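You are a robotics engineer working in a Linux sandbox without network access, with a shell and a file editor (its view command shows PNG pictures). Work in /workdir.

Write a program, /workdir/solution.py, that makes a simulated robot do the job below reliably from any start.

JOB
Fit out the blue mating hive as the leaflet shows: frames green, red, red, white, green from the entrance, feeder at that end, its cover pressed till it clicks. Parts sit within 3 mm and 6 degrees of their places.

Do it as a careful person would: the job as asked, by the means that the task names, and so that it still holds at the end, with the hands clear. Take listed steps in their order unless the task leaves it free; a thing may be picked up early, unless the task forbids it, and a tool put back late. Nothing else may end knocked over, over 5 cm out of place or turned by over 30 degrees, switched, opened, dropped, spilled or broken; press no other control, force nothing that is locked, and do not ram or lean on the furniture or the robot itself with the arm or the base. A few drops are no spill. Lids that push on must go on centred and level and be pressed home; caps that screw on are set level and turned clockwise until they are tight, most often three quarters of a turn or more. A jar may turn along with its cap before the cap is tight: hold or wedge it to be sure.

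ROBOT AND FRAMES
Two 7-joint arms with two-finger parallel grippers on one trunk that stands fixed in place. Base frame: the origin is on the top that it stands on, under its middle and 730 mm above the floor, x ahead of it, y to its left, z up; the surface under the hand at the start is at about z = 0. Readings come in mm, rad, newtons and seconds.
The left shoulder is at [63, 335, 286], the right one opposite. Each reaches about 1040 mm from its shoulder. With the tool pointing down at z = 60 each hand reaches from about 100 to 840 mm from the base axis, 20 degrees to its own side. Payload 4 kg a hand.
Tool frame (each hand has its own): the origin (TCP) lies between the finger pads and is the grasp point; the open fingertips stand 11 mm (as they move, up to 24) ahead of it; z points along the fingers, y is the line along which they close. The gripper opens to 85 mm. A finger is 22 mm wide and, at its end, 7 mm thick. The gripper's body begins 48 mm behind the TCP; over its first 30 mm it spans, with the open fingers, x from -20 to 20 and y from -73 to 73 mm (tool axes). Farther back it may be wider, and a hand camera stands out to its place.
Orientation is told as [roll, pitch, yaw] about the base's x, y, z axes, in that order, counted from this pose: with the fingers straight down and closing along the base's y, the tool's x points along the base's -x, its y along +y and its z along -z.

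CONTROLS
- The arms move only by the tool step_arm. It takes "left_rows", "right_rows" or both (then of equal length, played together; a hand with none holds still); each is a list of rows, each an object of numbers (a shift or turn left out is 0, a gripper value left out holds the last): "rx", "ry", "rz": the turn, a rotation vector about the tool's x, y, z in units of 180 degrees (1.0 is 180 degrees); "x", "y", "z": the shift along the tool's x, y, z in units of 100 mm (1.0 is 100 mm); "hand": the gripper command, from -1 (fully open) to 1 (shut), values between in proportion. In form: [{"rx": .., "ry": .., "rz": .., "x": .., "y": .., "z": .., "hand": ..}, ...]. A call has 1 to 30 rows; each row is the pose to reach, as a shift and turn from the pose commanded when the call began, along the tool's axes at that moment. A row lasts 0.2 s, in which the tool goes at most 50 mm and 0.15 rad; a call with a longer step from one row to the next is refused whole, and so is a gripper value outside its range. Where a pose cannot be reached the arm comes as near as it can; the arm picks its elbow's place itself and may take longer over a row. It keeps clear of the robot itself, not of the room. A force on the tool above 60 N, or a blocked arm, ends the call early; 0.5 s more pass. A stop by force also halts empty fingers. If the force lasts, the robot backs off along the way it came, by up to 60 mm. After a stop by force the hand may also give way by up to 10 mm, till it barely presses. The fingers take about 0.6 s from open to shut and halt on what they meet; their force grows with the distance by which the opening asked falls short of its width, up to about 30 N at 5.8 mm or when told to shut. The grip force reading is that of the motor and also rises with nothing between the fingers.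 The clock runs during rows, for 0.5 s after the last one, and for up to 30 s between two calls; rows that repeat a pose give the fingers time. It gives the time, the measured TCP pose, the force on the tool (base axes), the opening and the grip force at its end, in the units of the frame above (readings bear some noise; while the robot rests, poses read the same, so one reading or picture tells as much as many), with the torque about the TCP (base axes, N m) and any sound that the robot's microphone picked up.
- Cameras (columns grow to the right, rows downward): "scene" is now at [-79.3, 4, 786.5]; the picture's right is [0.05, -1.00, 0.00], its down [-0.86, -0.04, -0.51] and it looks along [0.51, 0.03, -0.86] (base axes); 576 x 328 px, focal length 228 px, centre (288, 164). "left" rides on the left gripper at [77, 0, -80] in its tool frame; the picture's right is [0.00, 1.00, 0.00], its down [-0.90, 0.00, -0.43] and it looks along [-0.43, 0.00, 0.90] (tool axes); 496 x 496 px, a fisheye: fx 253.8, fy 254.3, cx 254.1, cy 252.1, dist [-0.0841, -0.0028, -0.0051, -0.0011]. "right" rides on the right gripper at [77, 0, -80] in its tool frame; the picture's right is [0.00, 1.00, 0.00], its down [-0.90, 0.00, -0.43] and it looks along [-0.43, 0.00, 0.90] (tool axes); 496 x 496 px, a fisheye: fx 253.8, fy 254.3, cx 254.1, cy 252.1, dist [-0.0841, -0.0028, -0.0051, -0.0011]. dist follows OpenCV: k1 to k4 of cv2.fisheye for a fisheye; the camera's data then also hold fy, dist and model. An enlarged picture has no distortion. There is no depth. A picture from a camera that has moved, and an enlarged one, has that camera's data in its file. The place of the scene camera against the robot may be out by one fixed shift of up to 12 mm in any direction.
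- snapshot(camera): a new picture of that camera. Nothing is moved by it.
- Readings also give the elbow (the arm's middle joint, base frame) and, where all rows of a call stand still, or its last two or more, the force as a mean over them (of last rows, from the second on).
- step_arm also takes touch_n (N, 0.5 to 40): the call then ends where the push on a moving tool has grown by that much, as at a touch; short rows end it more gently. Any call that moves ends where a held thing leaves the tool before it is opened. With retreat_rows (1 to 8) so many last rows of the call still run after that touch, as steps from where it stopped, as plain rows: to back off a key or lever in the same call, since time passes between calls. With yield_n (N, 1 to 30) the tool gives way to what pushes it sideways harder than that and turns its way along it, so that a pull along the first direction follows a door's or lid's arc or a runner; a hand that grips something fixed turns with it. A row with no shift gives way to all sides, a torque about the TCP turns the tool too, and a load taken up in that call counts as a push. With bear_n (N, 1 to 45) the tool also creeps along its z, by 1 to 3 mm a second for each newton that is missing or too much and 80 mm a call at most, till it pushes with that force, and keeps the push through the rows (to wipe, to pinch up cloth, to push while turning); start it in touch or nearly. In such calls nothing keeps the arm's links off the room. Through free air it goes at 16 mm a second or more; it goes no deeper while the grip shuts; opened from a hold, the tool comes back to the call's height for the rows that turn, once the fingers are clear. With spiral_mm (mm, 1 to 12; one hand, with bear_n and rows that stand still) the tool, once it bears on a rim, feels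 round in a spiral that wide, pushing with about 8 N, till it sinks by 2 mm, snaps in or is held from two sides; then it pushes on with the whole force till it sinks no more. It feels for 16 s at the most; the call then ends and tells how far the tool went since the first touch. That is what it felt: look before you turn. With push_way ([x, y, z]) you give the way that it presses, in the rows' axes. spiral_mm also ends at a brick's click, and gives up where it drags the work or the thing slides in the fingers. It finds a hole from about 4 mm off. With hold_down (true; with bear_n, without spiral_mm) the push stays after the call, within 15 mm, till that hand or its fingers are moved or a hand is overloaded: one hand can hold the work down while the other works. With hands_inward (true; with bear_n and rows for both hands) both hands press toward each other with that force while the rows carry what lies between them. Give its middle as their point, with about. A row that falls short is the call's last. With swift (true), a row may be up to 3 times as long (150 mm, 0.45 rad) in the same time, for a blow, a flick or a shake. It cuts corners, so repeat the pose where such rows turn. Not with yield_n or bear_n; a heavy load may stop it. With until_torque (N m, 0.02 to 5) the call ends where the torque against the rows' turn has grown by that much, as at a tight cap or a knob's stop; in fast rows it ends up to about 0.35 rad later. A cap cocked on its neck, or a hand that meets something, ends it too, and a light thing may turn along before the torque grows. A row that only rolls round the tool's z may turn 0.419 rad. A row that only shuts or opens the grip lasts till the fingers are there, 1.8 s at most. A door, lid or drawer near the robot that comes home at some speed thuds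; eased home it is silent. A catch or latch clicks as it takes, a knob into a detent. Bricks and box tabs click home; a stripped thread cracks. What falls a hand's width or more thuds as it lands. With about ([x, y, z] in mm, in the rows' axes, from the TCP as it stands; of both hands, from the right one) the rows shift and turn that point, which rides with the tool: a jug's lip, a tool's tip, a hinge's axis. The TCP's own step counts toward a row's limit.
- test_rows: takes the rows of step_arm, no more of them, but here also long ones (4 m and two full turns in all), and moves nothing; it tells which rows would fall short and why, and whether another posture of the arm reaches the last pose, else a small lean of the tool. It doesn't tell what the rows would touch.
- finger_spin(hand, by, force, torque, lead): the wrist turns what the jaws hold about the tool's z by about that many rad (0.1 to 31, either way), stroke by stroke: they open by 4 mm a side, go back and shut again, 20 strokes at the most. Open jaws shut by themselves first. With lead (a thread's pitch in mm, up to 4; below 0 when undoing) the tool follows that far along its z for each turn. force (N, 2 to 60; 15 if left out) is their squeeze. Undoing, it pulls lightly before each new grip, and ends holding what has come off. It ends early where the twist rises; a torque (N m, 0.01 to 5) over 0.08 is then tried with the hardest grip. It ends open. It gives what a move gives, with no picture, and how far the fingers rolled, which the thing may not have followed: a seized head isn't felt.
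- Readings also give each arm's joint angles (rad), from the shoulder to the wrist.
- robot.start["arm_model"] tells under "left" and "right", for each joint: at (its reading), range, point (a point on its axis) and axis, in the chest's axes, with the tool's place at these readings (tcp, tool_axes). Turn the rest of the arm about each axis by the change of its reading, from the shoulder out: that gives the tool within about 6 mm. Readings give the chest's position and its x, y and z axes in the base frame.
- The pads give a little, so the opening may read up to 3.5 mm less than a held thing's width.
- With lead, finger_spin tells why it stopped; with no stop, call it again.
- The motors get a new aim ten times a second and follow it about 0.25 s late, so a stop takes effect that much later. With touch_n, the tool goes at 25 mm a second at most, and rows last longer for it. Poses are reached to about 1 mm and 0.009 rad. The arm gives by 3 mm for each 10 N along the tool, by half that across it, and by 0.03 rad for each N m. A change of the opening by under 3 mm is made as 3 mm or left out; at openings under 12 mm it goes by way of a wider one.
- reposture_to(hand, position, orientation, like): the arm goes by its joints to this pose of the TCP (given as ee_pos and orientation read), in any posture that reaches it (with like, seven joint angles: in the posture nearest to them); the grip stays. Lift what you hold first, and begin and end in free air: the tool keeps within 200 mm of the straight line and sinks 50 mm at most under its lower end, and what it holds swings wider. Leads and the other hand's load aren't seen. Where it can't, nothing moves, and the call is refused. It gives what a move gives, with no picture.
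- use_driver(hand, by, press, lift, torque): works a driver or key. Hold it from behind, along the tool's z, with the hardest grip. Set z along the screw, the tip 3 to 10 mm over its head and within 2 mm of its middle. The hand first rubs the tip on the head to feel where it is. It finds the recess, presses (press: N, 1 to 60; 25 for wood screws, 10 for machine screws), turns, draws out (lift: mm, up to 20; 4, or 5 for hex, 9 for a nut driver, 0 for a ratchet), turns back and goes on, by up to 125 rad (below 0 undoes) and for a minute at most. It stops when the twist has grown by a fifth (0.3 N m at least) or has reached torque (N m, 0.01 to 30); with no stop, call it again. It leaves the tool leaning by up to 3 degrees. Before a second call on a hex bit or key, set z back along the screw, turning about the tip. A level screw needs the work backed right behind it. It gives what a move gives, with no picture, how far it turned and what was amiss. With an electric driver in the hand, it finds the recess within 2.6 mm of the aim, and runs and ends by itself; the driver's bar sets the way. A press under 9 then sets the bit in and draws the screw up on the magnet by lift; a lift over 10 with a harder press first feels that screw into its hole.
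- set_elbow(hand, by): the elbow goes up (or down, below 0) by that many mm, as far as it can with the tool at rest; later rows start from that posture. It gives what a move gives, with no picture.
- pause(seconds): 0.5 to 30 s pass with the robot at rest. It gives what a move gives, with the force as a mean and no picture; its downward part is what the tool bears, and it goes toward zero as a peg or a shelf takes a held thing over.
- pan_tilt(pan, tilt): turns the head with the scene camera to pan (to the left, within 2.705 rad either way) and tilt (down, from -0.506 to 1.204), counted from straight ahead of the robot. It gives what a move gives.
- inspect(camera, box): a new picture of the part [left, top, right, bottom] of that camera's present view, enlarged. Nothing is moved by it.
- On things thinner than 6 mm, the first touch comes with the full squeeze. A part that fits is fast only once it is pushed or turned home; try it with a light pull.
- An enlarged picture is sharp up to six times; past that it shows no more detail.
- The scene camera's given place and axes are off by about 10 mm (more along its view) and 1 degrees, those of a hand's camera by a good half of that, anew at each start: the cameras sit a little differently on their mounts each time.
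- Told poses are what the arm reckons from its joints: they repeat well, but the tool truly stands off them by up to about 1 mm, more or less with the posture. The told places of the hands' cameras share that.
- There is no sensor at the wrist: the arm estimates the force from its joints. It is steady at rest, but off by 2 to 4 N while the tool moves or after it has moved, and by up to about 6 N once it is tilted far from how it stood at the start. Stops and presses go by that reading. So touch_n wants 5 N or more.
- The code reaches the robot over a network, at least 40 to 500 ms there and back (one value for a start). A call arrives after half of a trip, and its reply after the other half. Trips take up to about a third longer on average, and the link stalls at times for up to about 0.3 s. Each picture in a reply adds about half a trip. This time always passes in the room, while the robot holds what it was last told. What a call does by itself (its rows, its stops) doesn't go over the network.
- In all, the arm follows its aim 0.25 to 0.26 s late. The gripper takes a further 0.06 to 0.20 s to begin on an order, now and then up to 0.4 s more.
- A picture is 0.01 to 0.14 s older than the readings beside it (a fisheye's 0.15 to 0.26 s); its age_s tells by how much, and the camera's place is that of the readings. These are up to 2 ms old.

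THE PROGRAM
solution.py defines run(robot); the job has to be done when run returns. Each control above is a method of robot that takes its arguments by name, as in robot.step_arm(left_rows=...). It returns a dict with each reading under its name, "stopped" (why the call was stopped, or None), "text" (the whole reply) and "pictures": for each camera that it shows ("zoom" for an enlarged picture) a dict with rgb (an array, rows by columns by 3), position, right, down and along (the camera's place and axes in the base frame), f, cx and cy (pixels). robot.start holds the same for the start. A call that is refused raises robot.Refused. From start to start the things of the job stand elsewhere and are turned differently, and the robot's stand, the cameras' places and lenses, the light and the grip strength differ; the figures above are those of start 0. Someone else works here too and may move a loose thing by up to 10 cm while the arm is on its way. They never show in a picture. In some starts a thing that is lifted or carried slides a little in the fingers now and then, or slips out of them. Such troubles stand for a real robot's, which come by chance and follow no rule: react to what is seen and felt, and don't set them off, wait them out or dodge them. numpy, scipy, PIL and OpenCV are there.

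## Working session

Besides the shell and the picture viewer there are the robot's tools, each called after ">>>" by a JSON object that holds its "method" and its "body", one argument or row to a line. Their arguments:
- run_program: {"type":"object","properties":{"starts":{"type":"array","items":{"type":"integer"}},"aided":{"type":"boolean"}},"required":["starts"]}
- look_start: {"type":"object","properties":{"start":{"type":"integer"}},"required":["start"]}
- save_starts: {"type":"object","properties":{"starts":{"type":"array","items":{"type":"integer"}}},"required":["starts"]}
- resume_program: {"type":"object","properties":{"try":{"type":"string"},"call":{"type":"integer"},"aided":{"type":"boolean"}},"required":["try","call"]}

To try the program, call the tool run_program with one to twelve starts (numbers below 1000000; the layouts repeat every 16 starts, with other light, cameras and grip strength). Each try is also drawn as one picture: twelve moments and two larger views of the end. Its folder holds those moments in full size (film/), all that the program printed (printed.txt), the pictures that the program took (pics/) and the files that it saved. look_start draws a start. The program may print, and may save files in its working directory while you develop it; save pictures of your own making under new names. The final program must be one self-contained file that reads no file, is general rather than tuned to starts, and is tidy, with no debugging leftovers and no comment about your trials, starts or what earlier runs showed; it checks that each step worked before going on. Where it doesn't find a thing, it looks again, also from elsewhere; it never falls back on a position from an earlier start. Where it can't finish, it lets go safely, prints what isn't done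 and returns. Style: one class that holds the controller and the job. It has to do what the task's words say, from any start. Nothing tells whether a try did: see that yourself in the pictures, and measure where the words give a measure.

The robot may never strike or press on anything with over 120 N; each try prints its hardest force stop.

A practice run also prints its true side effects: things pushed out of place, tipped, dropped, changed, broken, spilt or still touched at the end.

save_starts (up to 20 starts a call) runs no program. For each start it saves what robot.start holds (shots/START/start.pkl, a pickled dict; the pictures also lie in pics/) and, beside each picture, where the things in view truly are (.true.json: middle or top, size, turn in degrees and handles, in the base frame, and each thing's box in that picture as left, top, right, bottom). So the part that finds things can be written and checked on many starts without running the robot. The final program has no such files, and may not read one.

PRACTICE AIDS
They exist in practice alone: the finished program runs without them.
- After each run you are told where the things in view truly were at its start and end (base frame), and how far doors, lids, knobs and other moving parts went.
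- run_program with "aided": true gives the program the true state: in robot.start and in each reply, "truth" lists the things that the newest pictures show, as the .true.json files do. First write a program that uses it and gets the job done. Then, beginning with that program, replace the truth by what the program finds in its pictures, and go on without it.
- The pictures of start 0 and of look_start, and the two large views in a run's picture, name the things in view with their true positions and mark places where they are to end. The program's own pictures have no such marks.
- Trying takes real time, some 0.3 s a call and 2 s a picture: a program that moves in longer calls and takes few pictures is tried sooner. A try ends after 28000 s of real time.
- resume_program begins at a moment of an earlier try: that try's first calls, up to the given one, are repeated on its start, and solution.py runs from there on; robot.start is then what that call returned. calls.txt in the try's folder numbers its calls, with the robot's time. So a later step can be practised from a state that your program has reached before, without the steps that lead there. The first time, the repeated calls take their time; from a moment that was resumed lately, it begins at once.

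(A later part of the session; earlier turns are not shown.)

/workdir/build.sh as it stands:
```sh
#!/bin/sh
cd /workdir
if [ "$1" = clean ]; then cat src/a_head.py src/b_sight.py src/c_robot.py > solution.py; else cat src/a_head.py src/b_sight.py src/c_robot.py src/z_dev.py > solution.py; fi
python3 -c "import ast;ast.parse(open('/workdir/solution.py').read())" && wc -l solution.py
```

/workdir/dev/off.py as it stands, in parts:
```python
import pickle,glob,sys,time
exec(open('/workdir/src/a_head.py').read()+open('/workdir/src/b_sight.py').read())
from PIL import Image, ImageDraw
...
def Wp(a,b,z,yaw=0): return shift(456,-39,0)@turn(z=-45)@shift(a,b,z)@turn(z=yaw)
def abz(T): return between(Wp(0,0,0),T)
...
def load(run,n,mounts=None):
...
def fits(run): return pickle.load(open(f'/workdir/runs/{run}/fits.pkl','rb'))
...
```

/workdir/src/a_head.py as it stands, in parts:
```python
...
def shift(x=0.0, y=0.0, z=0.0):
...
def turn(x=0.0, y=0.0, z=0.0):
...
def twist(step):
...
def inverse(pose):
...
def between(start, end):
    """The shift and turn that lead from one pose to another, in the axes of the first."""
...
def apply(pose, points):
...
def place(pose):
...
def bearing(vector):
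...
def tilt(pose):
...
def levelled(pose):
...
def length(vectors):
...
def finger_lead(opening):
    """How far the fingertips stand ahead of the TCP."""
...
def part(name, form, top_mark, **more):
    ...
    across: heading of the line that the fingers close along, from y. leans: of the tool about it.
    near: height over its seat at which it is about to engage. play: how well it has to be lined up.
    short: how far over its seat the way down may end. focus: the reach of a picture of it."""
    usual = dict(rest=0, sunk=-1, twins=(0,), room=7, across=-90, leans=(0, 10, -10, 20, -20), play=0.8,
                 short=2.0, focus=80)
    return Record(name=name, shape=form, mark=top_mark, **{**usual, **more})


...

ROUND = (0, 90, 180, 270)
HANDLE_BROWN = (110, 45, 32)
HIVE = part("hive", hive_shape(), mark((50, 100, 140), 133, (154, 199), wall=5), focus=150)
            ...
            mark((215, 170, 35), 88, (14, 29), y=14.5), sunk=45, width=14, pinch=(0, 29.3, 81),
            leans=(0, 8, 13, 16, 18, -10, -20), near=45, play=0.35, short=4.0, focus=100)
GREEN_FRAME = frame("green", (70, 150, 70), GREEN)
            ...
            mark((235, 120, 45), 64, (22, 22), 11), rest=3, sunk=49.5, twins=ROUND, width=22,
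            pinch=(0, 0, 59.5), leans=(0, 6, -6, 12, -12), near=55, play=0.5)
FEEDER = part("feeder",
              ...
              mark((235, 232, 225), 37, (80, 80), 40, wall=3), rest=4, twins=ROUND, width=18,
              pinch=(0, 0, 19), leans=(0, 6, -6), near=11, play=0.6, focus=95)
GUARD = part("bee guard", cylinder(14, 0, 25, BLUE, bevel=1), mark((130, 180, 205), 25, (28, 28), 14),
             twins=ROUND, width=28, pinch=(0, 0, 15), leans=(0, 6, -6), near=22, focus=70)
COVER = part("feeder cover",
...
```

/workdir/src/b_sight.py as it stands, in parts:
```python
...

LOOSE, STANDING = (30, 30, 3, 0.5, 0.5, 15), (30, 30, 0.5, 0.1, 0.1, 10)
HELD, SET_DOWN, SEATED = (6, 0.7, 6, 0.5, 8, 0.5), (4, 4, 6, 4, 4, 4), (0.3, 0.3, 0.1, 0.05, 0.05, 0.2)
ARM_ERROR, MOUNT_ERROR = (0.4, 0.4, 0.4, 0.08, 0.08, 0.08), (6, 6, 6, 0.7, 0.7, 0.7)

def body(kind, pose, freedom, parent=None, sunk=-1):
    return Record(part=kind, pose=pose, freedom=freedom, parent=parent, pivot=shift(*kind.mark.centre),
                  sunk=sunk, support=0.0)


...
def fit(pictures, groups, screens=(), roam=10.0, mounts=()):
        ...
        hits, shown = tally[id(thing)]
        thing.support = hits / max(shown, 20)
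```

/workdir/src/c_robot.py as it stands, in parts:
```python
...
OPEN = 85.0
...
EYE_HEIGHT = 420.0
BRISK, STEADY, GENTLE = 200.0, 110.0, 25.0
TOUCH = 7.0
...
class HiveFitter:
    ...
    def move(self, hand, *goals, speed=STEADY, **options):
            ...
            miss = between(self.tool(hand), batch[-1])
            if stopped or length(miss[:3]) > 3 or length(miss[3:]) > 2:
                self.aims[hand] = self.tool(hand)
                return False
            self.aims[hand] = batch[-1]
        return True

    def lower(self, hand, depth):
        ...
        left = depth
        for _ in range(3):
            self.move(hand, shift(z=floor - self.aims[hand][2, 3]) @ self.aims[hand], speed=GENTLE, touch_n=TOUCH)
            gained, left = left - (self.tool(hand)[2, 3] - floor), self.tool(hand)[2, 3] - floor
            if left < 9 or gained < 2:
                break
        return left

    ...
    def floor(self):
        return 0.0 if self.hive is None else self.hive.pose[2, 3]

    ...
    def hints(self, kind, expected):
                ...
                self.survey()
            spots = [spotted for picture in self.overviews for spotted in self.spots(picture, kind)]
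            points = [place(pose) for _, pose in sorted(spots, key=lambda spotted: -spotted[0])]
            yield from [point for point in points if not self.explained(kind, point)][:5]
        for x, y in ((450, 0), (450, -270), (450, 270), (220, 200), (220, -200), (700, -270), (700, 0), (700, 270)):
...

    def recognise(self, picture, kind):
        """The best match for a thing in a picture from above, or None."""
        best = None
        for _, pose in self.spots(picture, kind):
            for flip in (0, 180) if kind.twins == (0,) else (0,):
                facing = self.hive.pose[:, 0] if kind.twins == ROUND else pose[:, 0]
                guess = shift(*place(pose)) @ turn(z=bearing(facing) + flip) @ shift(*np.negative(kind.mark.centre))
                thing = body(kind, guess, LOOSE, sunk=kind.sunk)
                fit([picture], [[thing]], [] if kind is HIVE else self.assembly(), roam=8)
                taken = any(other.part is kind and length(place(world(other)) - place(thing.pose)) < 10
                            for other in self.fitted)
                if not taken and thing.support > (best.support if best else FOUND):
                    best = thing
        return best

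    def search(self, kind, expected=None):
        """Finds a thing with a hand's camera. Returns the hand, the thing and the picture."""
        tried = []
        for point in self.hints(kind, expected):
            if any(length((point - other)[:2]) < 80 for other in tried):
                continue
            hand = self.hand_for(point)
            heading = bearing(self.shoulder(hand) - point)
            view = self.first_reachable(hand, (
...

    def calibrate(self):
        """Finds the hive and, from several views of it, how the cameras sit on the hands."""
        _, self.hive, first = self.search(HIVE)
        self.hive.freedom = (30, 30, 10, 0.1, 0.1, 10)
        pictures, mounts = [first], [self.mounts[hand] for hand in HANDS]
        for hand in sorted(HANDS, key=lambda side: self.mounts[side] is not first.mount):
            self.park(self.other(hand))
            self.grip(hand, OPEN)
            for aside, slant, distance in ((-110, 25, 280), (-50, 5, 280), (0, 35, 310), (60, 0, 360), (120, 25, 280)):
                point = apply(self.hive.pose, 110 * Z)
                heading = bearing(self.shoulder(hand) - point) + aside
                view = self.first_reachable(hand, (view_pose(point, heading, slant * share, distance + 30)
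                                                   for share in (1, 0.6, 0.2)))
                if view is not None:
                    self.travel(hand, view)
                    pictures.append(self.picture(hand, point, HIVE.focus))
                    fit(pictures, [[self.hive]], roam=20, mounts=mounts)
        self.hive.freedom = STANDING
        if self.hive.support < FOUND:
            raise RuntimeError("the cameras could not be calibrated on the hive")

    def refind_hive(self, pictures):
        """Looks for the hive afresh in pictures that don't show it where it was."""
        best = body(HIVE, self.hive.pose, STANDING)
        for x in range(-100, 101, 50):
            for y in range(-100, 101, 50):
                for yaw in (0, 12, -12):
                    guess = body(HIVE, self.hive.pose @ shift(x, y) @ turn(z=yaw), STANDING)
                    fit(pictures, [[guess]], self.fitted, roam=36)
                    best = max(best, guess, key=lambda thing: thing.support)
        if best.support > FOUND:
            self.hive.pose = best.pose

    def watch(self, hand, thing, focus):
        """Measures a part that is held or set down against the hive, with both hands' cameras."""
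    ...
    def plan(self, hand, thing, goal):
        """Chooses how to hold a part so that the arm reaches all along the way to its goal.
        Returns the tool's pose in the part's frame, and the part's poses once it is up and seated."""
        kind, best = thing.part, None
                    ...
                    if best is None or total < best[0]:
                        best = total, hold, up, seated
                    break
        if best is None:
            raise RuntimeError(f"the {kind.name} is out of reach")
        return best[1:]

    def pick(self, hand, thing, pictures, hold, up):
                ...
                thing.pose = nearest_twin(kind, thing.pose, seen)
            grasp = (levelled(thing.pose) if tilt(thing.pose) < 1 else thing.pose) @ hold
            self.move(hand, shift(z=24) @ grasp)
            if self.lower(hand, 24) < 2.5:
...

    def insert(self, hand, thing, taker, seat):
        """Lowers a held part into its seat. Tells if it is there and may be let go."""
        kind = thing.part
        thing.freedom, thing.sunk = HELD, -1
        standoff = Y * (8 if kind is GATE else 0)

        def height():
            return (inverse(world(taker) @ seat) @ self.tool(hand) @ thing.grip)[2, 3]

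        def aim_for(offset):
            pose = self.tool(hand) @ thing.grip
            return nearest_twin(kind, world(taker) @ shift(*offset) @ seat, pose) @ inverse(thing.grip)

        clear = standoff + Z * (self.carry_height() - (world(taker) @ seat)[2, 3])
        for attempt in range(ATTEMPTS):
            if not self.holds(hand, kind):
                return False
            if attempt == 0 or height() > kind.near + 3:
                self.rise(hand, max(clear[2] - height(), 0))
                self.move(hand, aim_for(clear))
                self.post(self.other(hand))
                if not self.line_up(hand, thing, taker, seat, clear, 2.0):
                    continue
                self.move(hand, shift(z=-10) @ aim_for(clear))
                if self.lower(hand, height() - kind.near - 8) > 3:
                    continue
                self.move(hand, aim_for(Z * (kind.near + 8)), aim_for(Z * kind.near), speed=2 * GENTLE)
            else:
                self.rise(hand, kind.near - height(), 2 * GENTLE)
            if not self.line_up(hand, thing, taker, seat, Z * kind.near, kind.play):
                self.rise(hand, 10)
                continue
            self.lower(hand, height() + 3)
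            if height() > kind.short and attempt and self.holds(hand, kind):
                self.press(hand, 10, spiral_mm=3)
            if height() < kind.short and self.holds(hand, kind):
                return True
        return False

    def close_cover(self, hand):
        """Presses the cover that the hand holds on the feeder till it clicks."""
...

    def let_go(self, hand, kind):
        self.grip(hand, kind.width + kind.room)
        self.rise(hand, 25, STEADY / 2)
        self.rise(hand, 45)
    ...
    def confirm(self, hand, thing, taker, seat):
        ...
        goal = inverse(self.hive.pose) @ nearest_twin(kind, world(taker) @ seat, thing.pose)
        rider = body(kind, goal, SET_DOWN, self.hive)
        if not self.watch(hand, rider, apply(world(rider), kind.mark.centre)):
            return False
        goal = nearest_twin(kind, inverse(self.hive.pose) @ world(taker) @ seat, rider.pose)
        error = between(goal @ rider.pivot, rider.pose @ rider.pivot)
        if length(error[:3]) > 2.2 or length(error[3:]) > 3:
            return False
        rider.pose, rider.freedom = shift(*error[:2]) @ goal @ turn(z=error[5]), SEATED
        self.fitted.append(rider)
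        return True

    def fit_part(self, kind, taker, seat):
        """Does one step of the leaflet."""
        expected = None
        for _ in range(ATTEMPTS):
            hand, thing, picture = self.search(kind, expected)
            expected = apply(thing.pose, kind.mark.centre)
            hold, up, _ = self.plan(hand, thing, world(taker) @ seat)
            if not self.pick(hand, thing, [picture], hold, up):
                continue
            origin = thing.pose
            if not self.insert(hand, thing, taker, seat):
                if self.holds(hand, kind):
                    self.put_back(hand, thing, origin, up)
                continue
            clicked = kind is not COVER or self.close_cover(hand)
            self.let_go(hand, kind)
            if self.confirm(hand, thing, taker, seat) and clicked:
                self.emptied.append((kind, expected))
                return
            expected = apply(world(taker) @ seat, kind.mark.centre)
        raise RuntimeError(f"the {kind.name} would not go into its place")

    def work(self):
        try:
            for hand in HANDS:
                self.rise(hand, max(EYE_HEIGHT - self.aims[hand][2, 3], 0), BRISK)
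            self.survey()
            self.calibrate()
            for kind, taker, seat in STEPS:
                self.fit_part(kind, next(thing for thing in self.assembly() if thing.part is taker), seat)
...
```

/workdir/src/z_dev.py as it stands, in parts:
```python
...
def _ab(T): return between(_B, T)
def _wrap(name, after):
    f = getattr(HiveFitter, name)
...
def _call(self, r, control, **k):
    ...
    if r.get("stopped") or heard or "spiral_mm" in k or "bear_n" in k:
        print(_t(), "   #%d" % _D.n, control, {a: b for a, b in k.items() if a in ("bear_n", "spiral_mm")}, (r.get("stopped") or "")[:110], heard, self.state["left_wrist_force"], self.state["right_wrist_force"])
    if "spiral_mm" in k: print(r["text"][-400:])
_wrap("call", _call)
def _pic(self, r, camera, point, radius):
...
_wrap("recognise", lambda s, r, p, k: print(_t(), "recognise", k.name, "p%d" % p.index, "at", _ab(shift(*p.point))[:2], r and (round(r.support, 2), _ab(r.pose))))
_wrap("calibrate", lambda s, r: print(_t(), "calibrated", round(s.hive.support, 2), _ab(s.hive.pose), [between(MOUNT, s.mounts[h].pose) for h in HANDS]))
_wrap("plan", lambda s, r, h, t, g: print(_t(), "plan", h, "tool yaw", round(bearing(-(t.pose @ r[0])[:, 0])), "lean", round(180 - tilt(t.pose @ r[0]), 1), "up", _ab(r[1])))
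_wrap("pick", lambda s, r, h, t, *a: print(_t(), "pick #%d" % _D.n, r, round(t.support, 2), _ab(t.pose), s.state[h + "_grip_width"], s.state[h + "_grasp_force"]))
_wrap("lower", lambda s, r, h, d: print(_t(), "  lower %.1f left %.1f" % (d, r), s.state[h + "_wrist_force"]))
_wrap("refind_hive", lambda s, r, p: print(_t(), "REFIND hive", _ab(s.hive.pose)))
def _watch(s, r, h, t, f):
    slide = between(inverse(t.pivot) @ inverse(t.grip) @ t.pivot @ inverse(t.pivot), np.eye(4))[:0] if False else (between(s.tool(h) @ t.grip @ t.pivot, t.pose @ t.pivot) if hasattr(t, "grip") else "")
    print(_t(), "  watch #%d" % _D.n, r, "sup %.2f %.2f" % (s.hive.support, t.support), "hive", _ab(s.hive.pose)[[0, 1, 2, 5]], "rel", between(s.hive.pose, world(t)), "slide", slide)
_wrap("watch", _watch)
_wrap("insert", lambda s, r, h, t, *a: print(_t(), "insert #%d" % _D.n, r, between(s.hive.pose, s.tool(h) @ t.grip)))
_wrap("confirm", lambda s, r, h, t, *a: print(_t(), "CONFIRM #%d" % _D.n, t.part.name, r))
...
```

View /tmp/m.png

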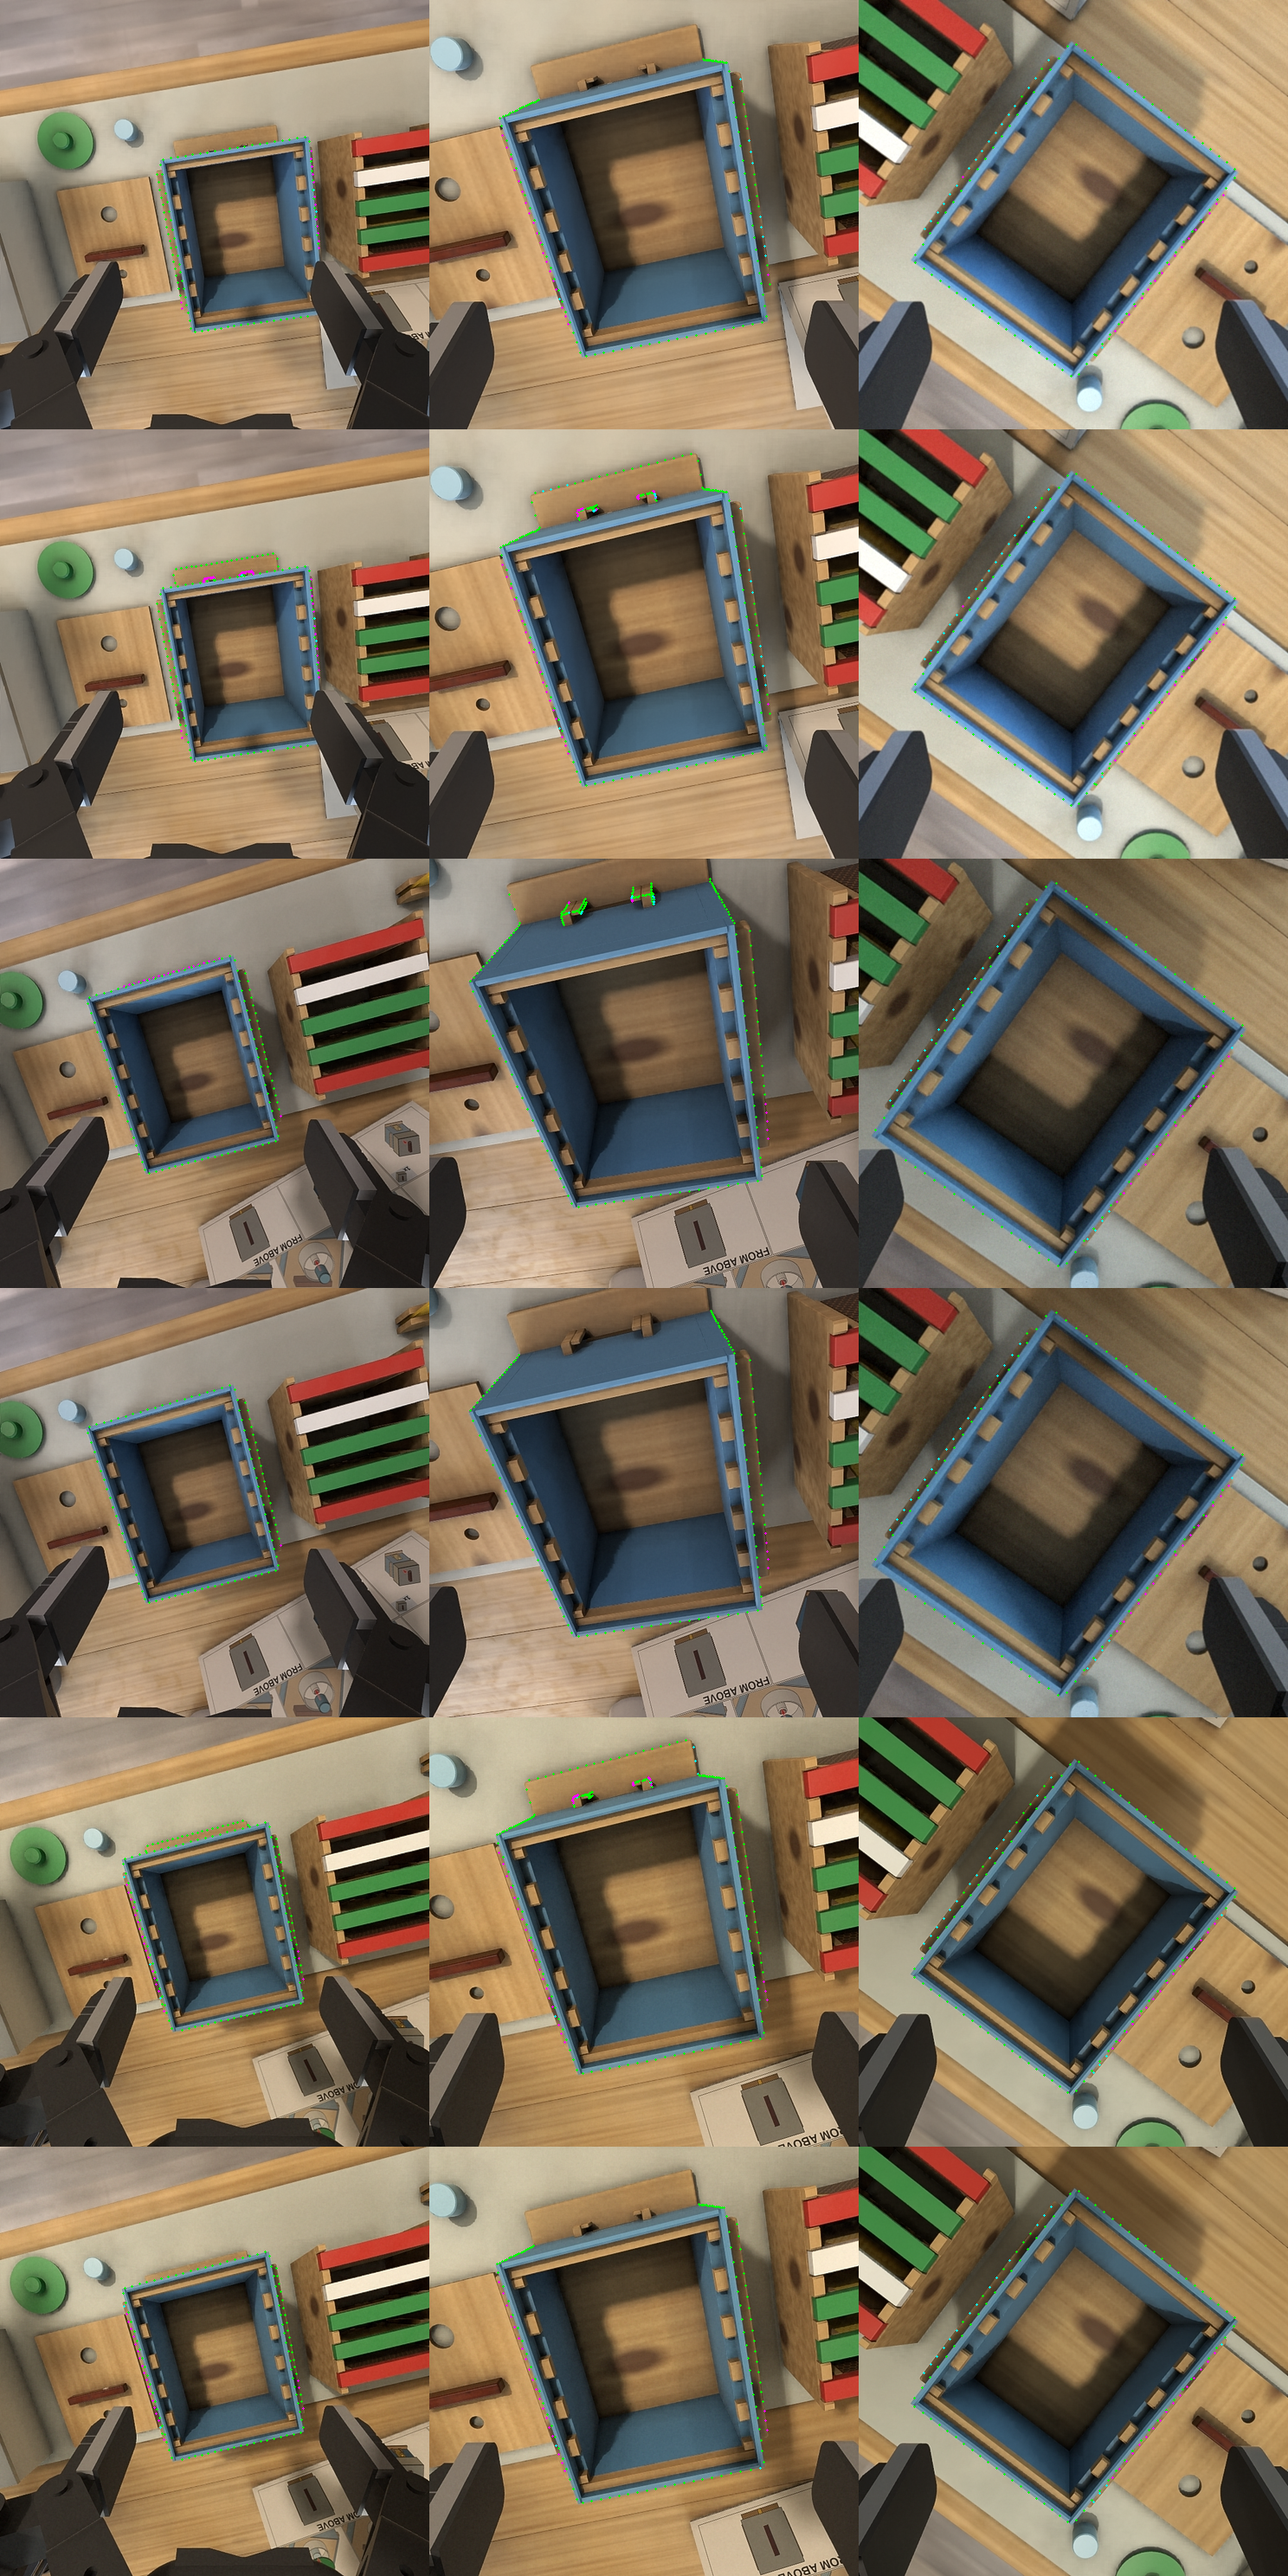

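```bash
cd /workdir; python3 - <<'EOF'
import re
def sub(path, old, new, count=1):
    s=open(path).read()
    assert s.count(old)>=1, old
    open(path,'w').write(s.replace(old,new) if count==0 else s.replace(old,new,count))
A,B,C='src/a_head.py','src/b_sight.py','src/c_robot.py'
sub(B,'sunk=sunk, support=0.0)','sunk=sunk, support=0.0, evidence=0)')
sub(B,'''        thing.support = hits / max(shown, 20)''','''        thing.support, thing.evidence = hits / max(shown, 20), 2 * hits - shown''')
EOF
cat > /tmp/a.py <<'EOF'
exec(open('/workdir/dev/off.py').read())
ims=[]
for R in ('009_start13','009_start3','009_start0'):
    F=fits(R)
    cal=[f for f in F if len(f['pics'])>5 and f['before'][0][0]['name']=='hive'][-1]
    first=max([f for f in F if f['pics']==cal['pics'][:1]],key=lambda f:f['after'][0][0]['support'])
    for flip in (0,180):
        M={h:Record(pose=MOUNT,pivot=np.eye(4),freedom=MOUNT_ERROR) for h in ('left','right')}
        P=[load(R,n,M) for n in cal['pics']]
        h=body(HIVE,first['before'][0][0]['pose']@turn(z=flip),(30,30,10,.02,.02,10))
        for k in range(1,len(P)+1):
            fit(P[:k],[[h]],roam=20,mounts=list(M.values()))
        g=body(HIVE,h.pose@turn(z=180),STANDING); fit(P,[[g]],roam=0)
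        print(R,flip,abz(h.pose),h.evidence,g.evidence,round(h.support,2),round(g.support,2),[between(MOUNT,m.pose) for m in M.values()])
EOF
python3 /tmp/a.py
```

```text
009_start13 0 [  30.82  -40.44   11.8     0.03   -0.   -179.88] 883.0 1111.0 0.8 0.84 [array([-0.31, -4.23,  4.04,  0.04, -0.04,  0.03]), array([-1.87,  1.36, -2.34, -0.3 ,  0.24, -0.09])]
009_start13 180 [ 30.82 -40.44  11.76  -0.01  -0.02  -0.15] 1108.0 880.0 0.84 0.8 [array([-0.35, -4.12,  4.09,  0.06, -0.03,  0.31]), array([-1.28,  1.44, -2.33, -0.28,  0.14,  0.16])]
009_start3 0 [ 30.54 -40.59   6.59   0.01   0.01 -10.66] -313.0 -194.0 0.39 0.43 [array([28.78, -3.6 , -7.13, -0.31, -2.92,  3.6 ]), array([22.13,  8.11,  1.75,  0.57, -3.82,  9.46])]
009_start3 180 [ 31.19 -34.5   30.02  -0.04  -0.01 179.48] -112.0 -22.0 0.46 0.49 [array([  4.77,  11.13, -10.43,   0.99,   0.07,   0.88]), array([-11.43,  -1.27, -40.78,  -1.46,   2.82,   0.69])]
009_start0 0 [ 30.1  -40.48  12.68  -0.03  -0.01  -0.04] 1175.0 854.0 0.87 0.79 [array([-2.95, -2.66,  3.14,  0.19,  0.02, -0.64]), array([-6.75,  3.06, -5.02, -0.18,  0.17,  0.05])]
009_start0 180 [ 30.11 -40.49  12.76  -0.02   0.02 179.94] 866.0 1150.0 0.79 0.87 [array([-3.  , -2.77,  3.01,  0.17,  0.02, -0.64]), array([-6.43,  2.83, -5.08, -0.22,  0.12,  0.04])]
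```

```bash
cd /workdir; cat > /tmp/a.py <<'EOF'
exec(open('/workdir/dev/off.py').read())
rng=np.random.default_rng(0)
for R in ('009_start13','009_start3','009_start0'):
    F=fits(R)
    cal=[f for f in F if len(f['pics'])>5 and f['before'][0][0]['name']=='hive'][-1]
    M={h:Record(pose=MOUNT,pivot=np.eye(4),freedom=MOUNT_ERROR) for h in ('left','right')}
    P=[load(R,n,M) for n in cal['pics']]
    for sched in ((25,12,4),(30,20,10,4)):
      out=[];t=time.time()
      for i in range(12):
        for m in M.values(): m.pose=MOUNT@twist(rng.normal(size=6)*[3,3,3,.3,.3,.3])
        h=body(HIVE,Wp(30,-40,12,180*(i%2))@twist(rng.uniform(-1,1,6)*[12,12,18,0,0,3]),(30,30,15,.02,.02,10))
        e=[]
        for roam in sched:
            fit(P,[[h]],roam=roam,mounts=list(M.values())); e.append(round(h.support,2))
        out.append(h.support)
      print(R,sched,np.array(out),(time.time()-t)/12)
EOF
python3 /tmp/a.py
```

```text
009_start13 (25, 12, 4) [0.57 0.62 0.84 0.8  0.84 0.8  0.84 0.61 0.84 0.8  0.84 0.8 ] 1.2308241724967957
009_start13 (30, 20, 10, 4) [0.84 0.8  0.84 0.72 0.84 0.8  0.84 0.8  0.51 0.8  0.84 0.8 ] 1.673654834429423
009_start3 (25, 12, 4) [0.88 0.79 0.88 0.79 0.88 0.79 0.63 0.79 0.88 0.79 0.44 0.79] 1.186311403910319
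009_start3 (30, 20, 10, 4) [0.88 0.79 0.88 0.79 0.88 0.79 0.88 0.79 0.88 0.79 0.88 0.79] 1.6496446132659912
009_start0 (25, 12, 4) [0.87 0.79 0.87 0.79 0.87 0.52 0.8  0.79 0.64 0.79 0.67 0.77] 1.2507831652959187
009_start0 (30, 20, 10, 4) [0.87 0.79 0.87 0.79 0.67 0.79 0.86 0.79 0.87 0.79 0.74 0.79] 1.6902741193771362
```

```bash
cd /workdir; cat > /tmp/ed.py <<'EOF'
A,B,C,D='/workdir/src/a_head.py','/workdir/src/b_sight.py','/workdir/src/c_robot.py','/workdir/src/z_dev.py'
def sub(path, old, new):
    s=open(path).read()
    assert s.count(old)==1, (s.count(old), old)
    open(path,'w').write(s.replace(old,new))
def method(name, new, path=C):
    import re
    s=open(path).read()
    m=re.search(r'^    def %s\(.*?(?=^    def |^    @|^    # |^\ndef )'%name, s, re.S|re.M)
    assert m, name
    open(path,'w').write(s[:m.start()]+(new.strip('\n')+'\n\n' if new else '')+s[m.end():])
def function(name, new, path):
    import re
    s=open(path).read()
    m=re.search(r'^def %s\(.*?(?=^\S|\Z)'%name, s, re.S|re.M)
    assert m, name
    open(path,'w').write(s[:m.start()]+(new.strip('\n')+'\n\n\n' if new else '')+s[m.end():])
EOF
cat > /tmp/e1.py <<'EOF'
exec(open('/tmp/ed.py').read())
sub(A,'''    near: height over its seat at which it is about to engage. play: how well it has to be lined up.
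    short: how far over its seat the way down may end. focus: the reach of a picture of it."""
    usual = dict(rest=0, sunk=-1, twins=(0,), room=7, across=-90, leans=(0, 10, -10, 20, -20), play=0.8,
                 short=2.0, focus=80)''','''    sway: how readily a picture is believed that shows it tilted. focus: the reach of a picture of it.
    near: height over its seat at which it is about to engage. short: at which the way down may end."""
    usual = dict(rest=0, sunk=-1, twins=(0,), room=7, across=-90, leans=(0, 10, -10, 20, -20), sway=8,
                 focus=80, short=2.0)''')
sub(A,'near=45, play=0.35, short=4.0','near=45, short=4.0')
sub(A,'near=55, play=0.5)','sway=1, near=55)')
sub(A,'near=11, play=0.6, focus=95','near=11, focus=95')
sub(A,'leans=(0, 6, -6), near=22, focus=70','leans=(0, 6, -6), sway=0.2, near=22, focus=70')
sub(A,'''ROUND = (0, 90, 180, 270)
''','''BOARD_THICKNESS = 12.0
ROUND = (0, 90, 180, 270)
''')
sub(B,'''LOOSE, STANDING = (30, 30, 3, 0.5, 0.5, 15), (30, 30, 0.5, 0.1, 0.1, 10)
HELD, SET_DOWN, SEATED = (6, 0.7, 6, 0.5, 8, 0.5), (4, 4, 6, 4, 4, 4), (0.3, 0.3, 0.1, 0.05, 0.05, 0.2)
''','''LOOSE, STANDING = (30, 30, 5, 0.05, 0.05, 15), (30, 30, 0.5, 0.03, 0.03, 10)
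SEATED = (0.3, 0.3, 0.1, 0.05, 0.05, 0.2)
''')
sub(C,'BRISK, STEADY, GENTLE = 200.0, 110.0, 25.0','BRISK, STEADY, GENTLE, CREEP = 200.0, 110.0, 25.0, 12.0')
sub(C,'''            if stopped or length(miss[:3]) > 3 or length(miss[3:]) > 2:
                self.aims[hand] = self.tool(hand)
                return False
''','''            if stopped or length(miss[:3]) > (8 if "touch_n" in options else 3) or length(miss[3:]) > 3:
                self.aims[hand] = self.tool(hand)
                return False
''')
method('lower','''
    def lower(self, hand, depth, speed=GENTLE):
        """Goes straight down till it touches, by depth at most. Tells how much of that is left."""
        floor = self.aims[hand][2, 3] - depth
        left = depth
        for _ in range(3):
            self.move(hand, shift(z=floor - self.aims[hand][2, 3]) @ self.aims[hand], speed=speed, touch_n=TOUCH)
            gained, left = left - (self.tool(hand)[2, 3] - floor), self.tool(hand)[2, 3] - floor
            if left < 12 or gained < 2:
                break
        return left
''')
sub(C,'return 0.0 if self.hive is None','return BOARD_THICKNESS if self.hive is None')
method('spots','''
    def spots(self, picture, kind, level):
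        return spot(picture, picture.pose @ picture.mount.pose, kind.mark, level)
''')
sub(C,'''            spots = [spotted for picture in self.overviews for spotted in self.spots(picture, kind)]
''','''            spots = [spotted for picture in self.overviews
                     for spotted in self.spots(picture, kind, self.floor() + kind.rest)]
''')
method('recognise','''
    def recognise(self, picture, kind):
        """The best match for a thing in a picture from above, or None."""
        stored, hinted = self.floor() + kind.rest, picture.point[2] - kind.mark.centre[2]
        levels = [stored, hinted] if abs(hinted - stored) > 10 else [stored]
        matches = []
        for _, pose in (spotted for level in levels for spotted in self.spots(picture, kind, level)):
            for flip in (0, 180) if kind.twins == (0,) else (0,):
                facing = self.hive.pose[:, 0] if kind.twins == ROUND else pose[:, 0]
                guess = shift(*place(pose)) @ turn(z=bearing(facing) + flip) @ shift(*np.negative(kind.mark.centre))
                thing = body(kind, guess, LOOSE, sunk=kind.sunk)
                for roam in (8, 3):
                    fit([picture], [[thing]], [] if kind is HIVE else self.assembly(), roam=roam)
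                taken = any(other.part is kind and length(place(world(other)) - place(thing.pose)) < 10
                            for other in self.fitted)
                if not taken and thing.support > FOUND:
                    matches.append(thing)
        return max(matches, key=lambda thing: thing.evidence, default=None)
''')
sub(C,'def search(self, kind, expected=None):','def search(self, kind, expected=None, chosen=None):')
sub(C,'            hand = self.hand_for(point)\n','            hand = chosen or self.hand_for(point)\n')
method('calibrate','''
    def calibrate(self):
        """Finds the hive and, from several views of it, how the cameras sit on the hands."""
        first_hand, rough, first = self.search(HIVE)
        pictures, mounts = [first], [self.mounts[hand] for hand in HANDS]
        point = apply(rough.pose, 110 * Z)
        for hand in (first_hand, self.other(first_hand)):
            self.park(self.other(hand))
            self.grip(hand, OPEN)
            for aside, slant, distance in ((-110, 25, 310), (-50, 5, 310), (0, 35, 340), (60, 0, 390), (120, 25, 310)):
                heading = bearing(self.shoulder(hand) - point) + aside
                view = self.first_reachable(hand, (view_pose(point, heading, slant * share, distance)
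                                                   for share in (1, 0.6, 0.2)))
                if view is not None:
                    self.travel(hand, view)
                    pictures.append(self.picture(hand, point, HIVE.focus))
        trials = []
        for offset in (0, 6, -6, 12, -12):
            hive = body(HIVE, shift(z=offset) @ levelled(rough.pose), (30, 30, 15, 0.02, 0.02, 10))
            for mount in mounts:
                mount.pose = MOUNT
            for roam in (25, 18, 10, 4):
                fit(pictures, [[hive]], roam=roam, mounts=mounts)
            trials.append((hive, [mount.pose for mount in mounts]))
        hive, poses = max(trials, key=lambda trial: trial[0].evidence)
        for mount, pose in zip(mounts, poses):
            mount.pose = pose
        turned = body(HIVE, hive.pose @ turn(z=180), hive.freedom)
        fit(pictures, [[turned]], roam=0)
        hive = max(hive, turned, key=lambda thing: thing.evidence)
        fit(pictures, [[hive]], roam=0, mounts=mounts)
        if hive.support > FOUND + 0.1:
            self.hive = body(HIVE, hive.pose, STANDING)
''')
sub(C,'''        Returns the tool's pose in the part's frame, and the part's poses once it is up and seated."""''',
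'''        Returns the tool's pose in the part's frame and the part's pose once it is up, or None."""''')
sub(C,'best = total, hold, up, seated','best = total, hold, up')
sub(C,'''        if best is None:
            raise RuntimeError(f"the {kind.name} is out of reach")
        return best[1:]''','''        return best and best[1:]''')
sub(C,'''            grasp = (levelled(thing.pose) if tilt(thing.pose) < 1 else thing.pose) @ hold
            self.move(hand, shift(z=24) @ grasp)''','''            self.move(hand, shift(z=24) @ thing.pose @ hold)''')
method('line_up','''
    def measure_grip(self, hand, thing, goal):
        """Looks how a part sits in the hand, and where the hive is. Tells if both were seen."""
        kind, tool = thing.part, self.tool(hand)
        thing.pose, thing.sunk = tool @ thing.grip, -1
        thing.pivot = inverse(thing.grip) @ shift(z=finger_lead(kind.width) - PINCH_DEPTH)
        thing.freedom = (6, 0.7, 6, min(kind.sway, 0.5), kind.sway, 0.5)
        seen = self.holds(hand, kind) and self.watch(hand, thing, apply(goal, kind.mark.centre))
        if seen:
            thing.grip = inverse(tool) @ thing.pose
        return seen

    def aim_for(self, hand, thing, goal):
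        """The tool's pose that brings a held part to a goal."""
        return nearest_twin(thing.part, goal, self.tool(hand) @ thing.grip) @ inverse(thing.grip)

    def line_up(self, hand, thing, taker, offset, play):
        """Brings a held part to a pose in its taker's frame, by sight. Tells if it is there."""
        for _ in range(4):
            if not self.measure_grip(hand, thing, world(taker) @ offset):
                return False
            aim = self.aim_for(hand, thing, world(taker) @ offset)
            correction = misfit(thing.part, self.aims[hand] @ thing.grip, aim @ thing.grip)
            self.rise(hand, max(place(aim @ thing.grip)[2] - place(thing.pose)[2] - 3, 0))
            self.move(hand, aim, speed=2 * GENTLE)
            if correction < play:
                return True
        return False
''')
method('insert','''
    def insert(self, hand, thing, taker, seat):
        """Lowers a held part into its seat. Tells if it is there and may be let go."""
        kind = thing.part
        standoff = 8 if kind is GATE else 0
        clear = shift(0, standoff, self.carry_height() - (world(taker) @ seat)[2, 3]) @ seat
        near = shift(z=kind.near) @ seat

        def height(over=seat):
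            return (inverse(world(taker) @ over) @ self.tool(hand) @ thing.grip)[2, 3]

        def aim(offset):
            return self.aim_for(hand, thing, world(taker) @ offset)

        def home():
            return -3.5 < height() < kind.short and self.holds(hand, kind)

        lined_up = False
        for _ in range(ATTEMPTS):
            if not self.holds(hand, kind):
                return False
            if lined_up:
                self.rise(hand, -height(near), 2 * GENTLE)
            else:
                self.rise(hand, max(-height(clear), 0))
                self.move(hand, aim(clear))
                self.post(self.other(hand))
                if not self.line_up(hand, thing, taker, clear, 4.0) or self.lower(hand, height(near) - standoff) > 3:
                    continue
                self.move(hand, aim(shift(z=standoff) @ near), aim(near), speed=2 * GENTLE)
            lined_up = self.line_up(hand, thing, taker, near, 1.0)
            if not lined_up:
                continue
            self.lower(hand, height() + 5, CREEP)
            if not home() and self.measure_grip(hand, thing, world(taker) @ seat) and height() >= kind.short:
                self.press(hand, 10, spiral_mm=3)
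                self.measure_grip(hand, thing, world(taker) @ seat)
            if home():
                return True
        return False
''')
sub(C,'''    def let_go(self, hand, kind):
''','''    def let_go(self, hand, kind):
        self.move(hand, self.tool(hand))
''')
sub(C,'''        rider = body(kind, goal, SET_DOWN, self.hive)
''','''        sway = min(kind.sway, 1.0)
        rider = body(kind, goal, (4, 4, 6, sway, sway, 4), self.hive)
''')
sub(C,'''        error = between(goal @ rider.pivot, rider.pose @ rider.pivot)
        if length(error[:3]) > 2.2 or length(error[3:]) > 3:''','''        middle = shift(z=kind.mark.centre[2] / 2)
        error = between(goal @ middle, rider.pose @ middle)
        if length(error[:3]) > 2.8 or length(error[3:]) > 5:''')
sub(C,'''        rider.pose, rider.freedom = shift(*error[:2]) @ goal @ turn(z=error[5]), SEATED
''','''        error = between(goal @ rider.pivot, rider.pose @ rider.pivot)
        rider.pose, rider.freedom = goal @ shift(*error[:2]) @ turn(z=error[5]), SEATED
''')
method('fit_part','''
    def fit_part(self, kind, taker, seat):
        """Does one step of the leaflet."""
        expected = chosen = None
        for _ in range(ATTEMPTS):
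            hand, thing, picture = self.search(kind, expected, chosen)
            expected = apply(thing.pose, kind.mark.centre)
            plan = self.plan(hand, thing, world(taker) @ seat)
            chosen = None if plan else self.other(hand)
            if not plan or not self.pick(hand, thing, [picture], *plan):
                continue
            origin, inserted = thing.pose, False
            try:
                inserted = self.insert(hand, thing, taker, seat)
            finally:
                if not inserted and self.holds(hand, kind):
                    self.put_back(hand, thing, origin, plan[1])
            if not inserted:
                continue
            clicked = kind is not COVER or self.close_cover(hand)
            self.let_go(hand, kind)
            if clicked and self.confirm(hand, thing, taker, seat):
                self.emptied.append((kind, expected))
                return
            expected = apply(world(taker) @ seat, kind.mark.centre)
        raise RuntimeError(f"the {kind.name} would not go into its place")
''')
sub(C,'''            self.calibrate()
''','''            for _ in range(3):
                if self.hive is None:
                    self.calibrate()
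            if self.hive is None:
                raise RuntimeError("the cameras could not be calibrated on the hive")
''')
sub(D,'''print(_t(), "calibrated", round(s.hive.support, 2), _ab(s.hive.pose), [between(MOUNT, s.mounts[h].pose) for h in HANDS]))''','''print(_t(), "calibrated", [round(f["after"][0][0]["support"], 2) for f in _D.log[-19::4] + _D.log[-2:]], s.hive and _ab(s.hive.pose), [between(MOUNT, s.mounts[h].pose) for h in HANDS]))''')
sub(D,'''print(_t(), "plan", h, "tool yaw", round(bearing(-(t.pose @ r[0])[:, 0])), "lean", round(180 - tilt(t.pose @ r[0]), 1), "up", _ab(r[1])))''','''print(_t(), "plan", h, r and ("tool yaw", round(bearing(-(t.pose @ r[0])[:, 0])), "lean", round(180 - tilt(t.pose @ r[0]), 1), "up", _ab(r[1])[:3])))''')
sub(D,'lambda s, r, h, d: print(_t(), "  lower','lambda s, r, h, d, *a: print(_t(), "  lower')
sub(D,'''    if "spiral_mm" in k: print(r["text"][-400:])\n''','')
sub(D,'''(r.get("stopped") or "")[:110], heard, self.state["left_wrist_force"], self.state["right_wrist_force"])''','''(r.get("stopped") or "").replace("the force on the tool changed by as much as was asked", "TOUCH").split("; the commanded")[0][:150], heard)''')
sub(D,'"rel", between(s.hive.pose, world(t))','"rel", _rel(s.hive.pose, world(t))')
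sub(D,'between(s.hive.pose, s.tool(h) @ t.grip)))','_rel(s.hive.pose, s.tool(h) @ t.grip)))')
sub(D,'def _wrap(','''def _rel(a, b):
    w = inverse(a) @ b
    return np.r_[w[:3, 3], np.degrees([-w[1, 2], w[0, 2]]), bearing(w[:, 0])]
def _wrap(''')
EOF
python3 /tmp/e1.py && ./build.sh && cat > dev/log.sh <<'EOF'
#!/bin/sh
# usage: log.sh RUN [from] [to]
sed 's/np.float64//g; s/array//g; s/  */ /g; s/\[ /[/g; s/ \]/]/g' /workdir/runs/$1/printed.txt | awk -v a=${2:-0} -v b=${3:-99999} '($1+0>=a && $1+0<=b) || $1+0==0' | cut -c1-200
EOF
chmod +x dev/log.sh
```

```text
1134 solution.py
```

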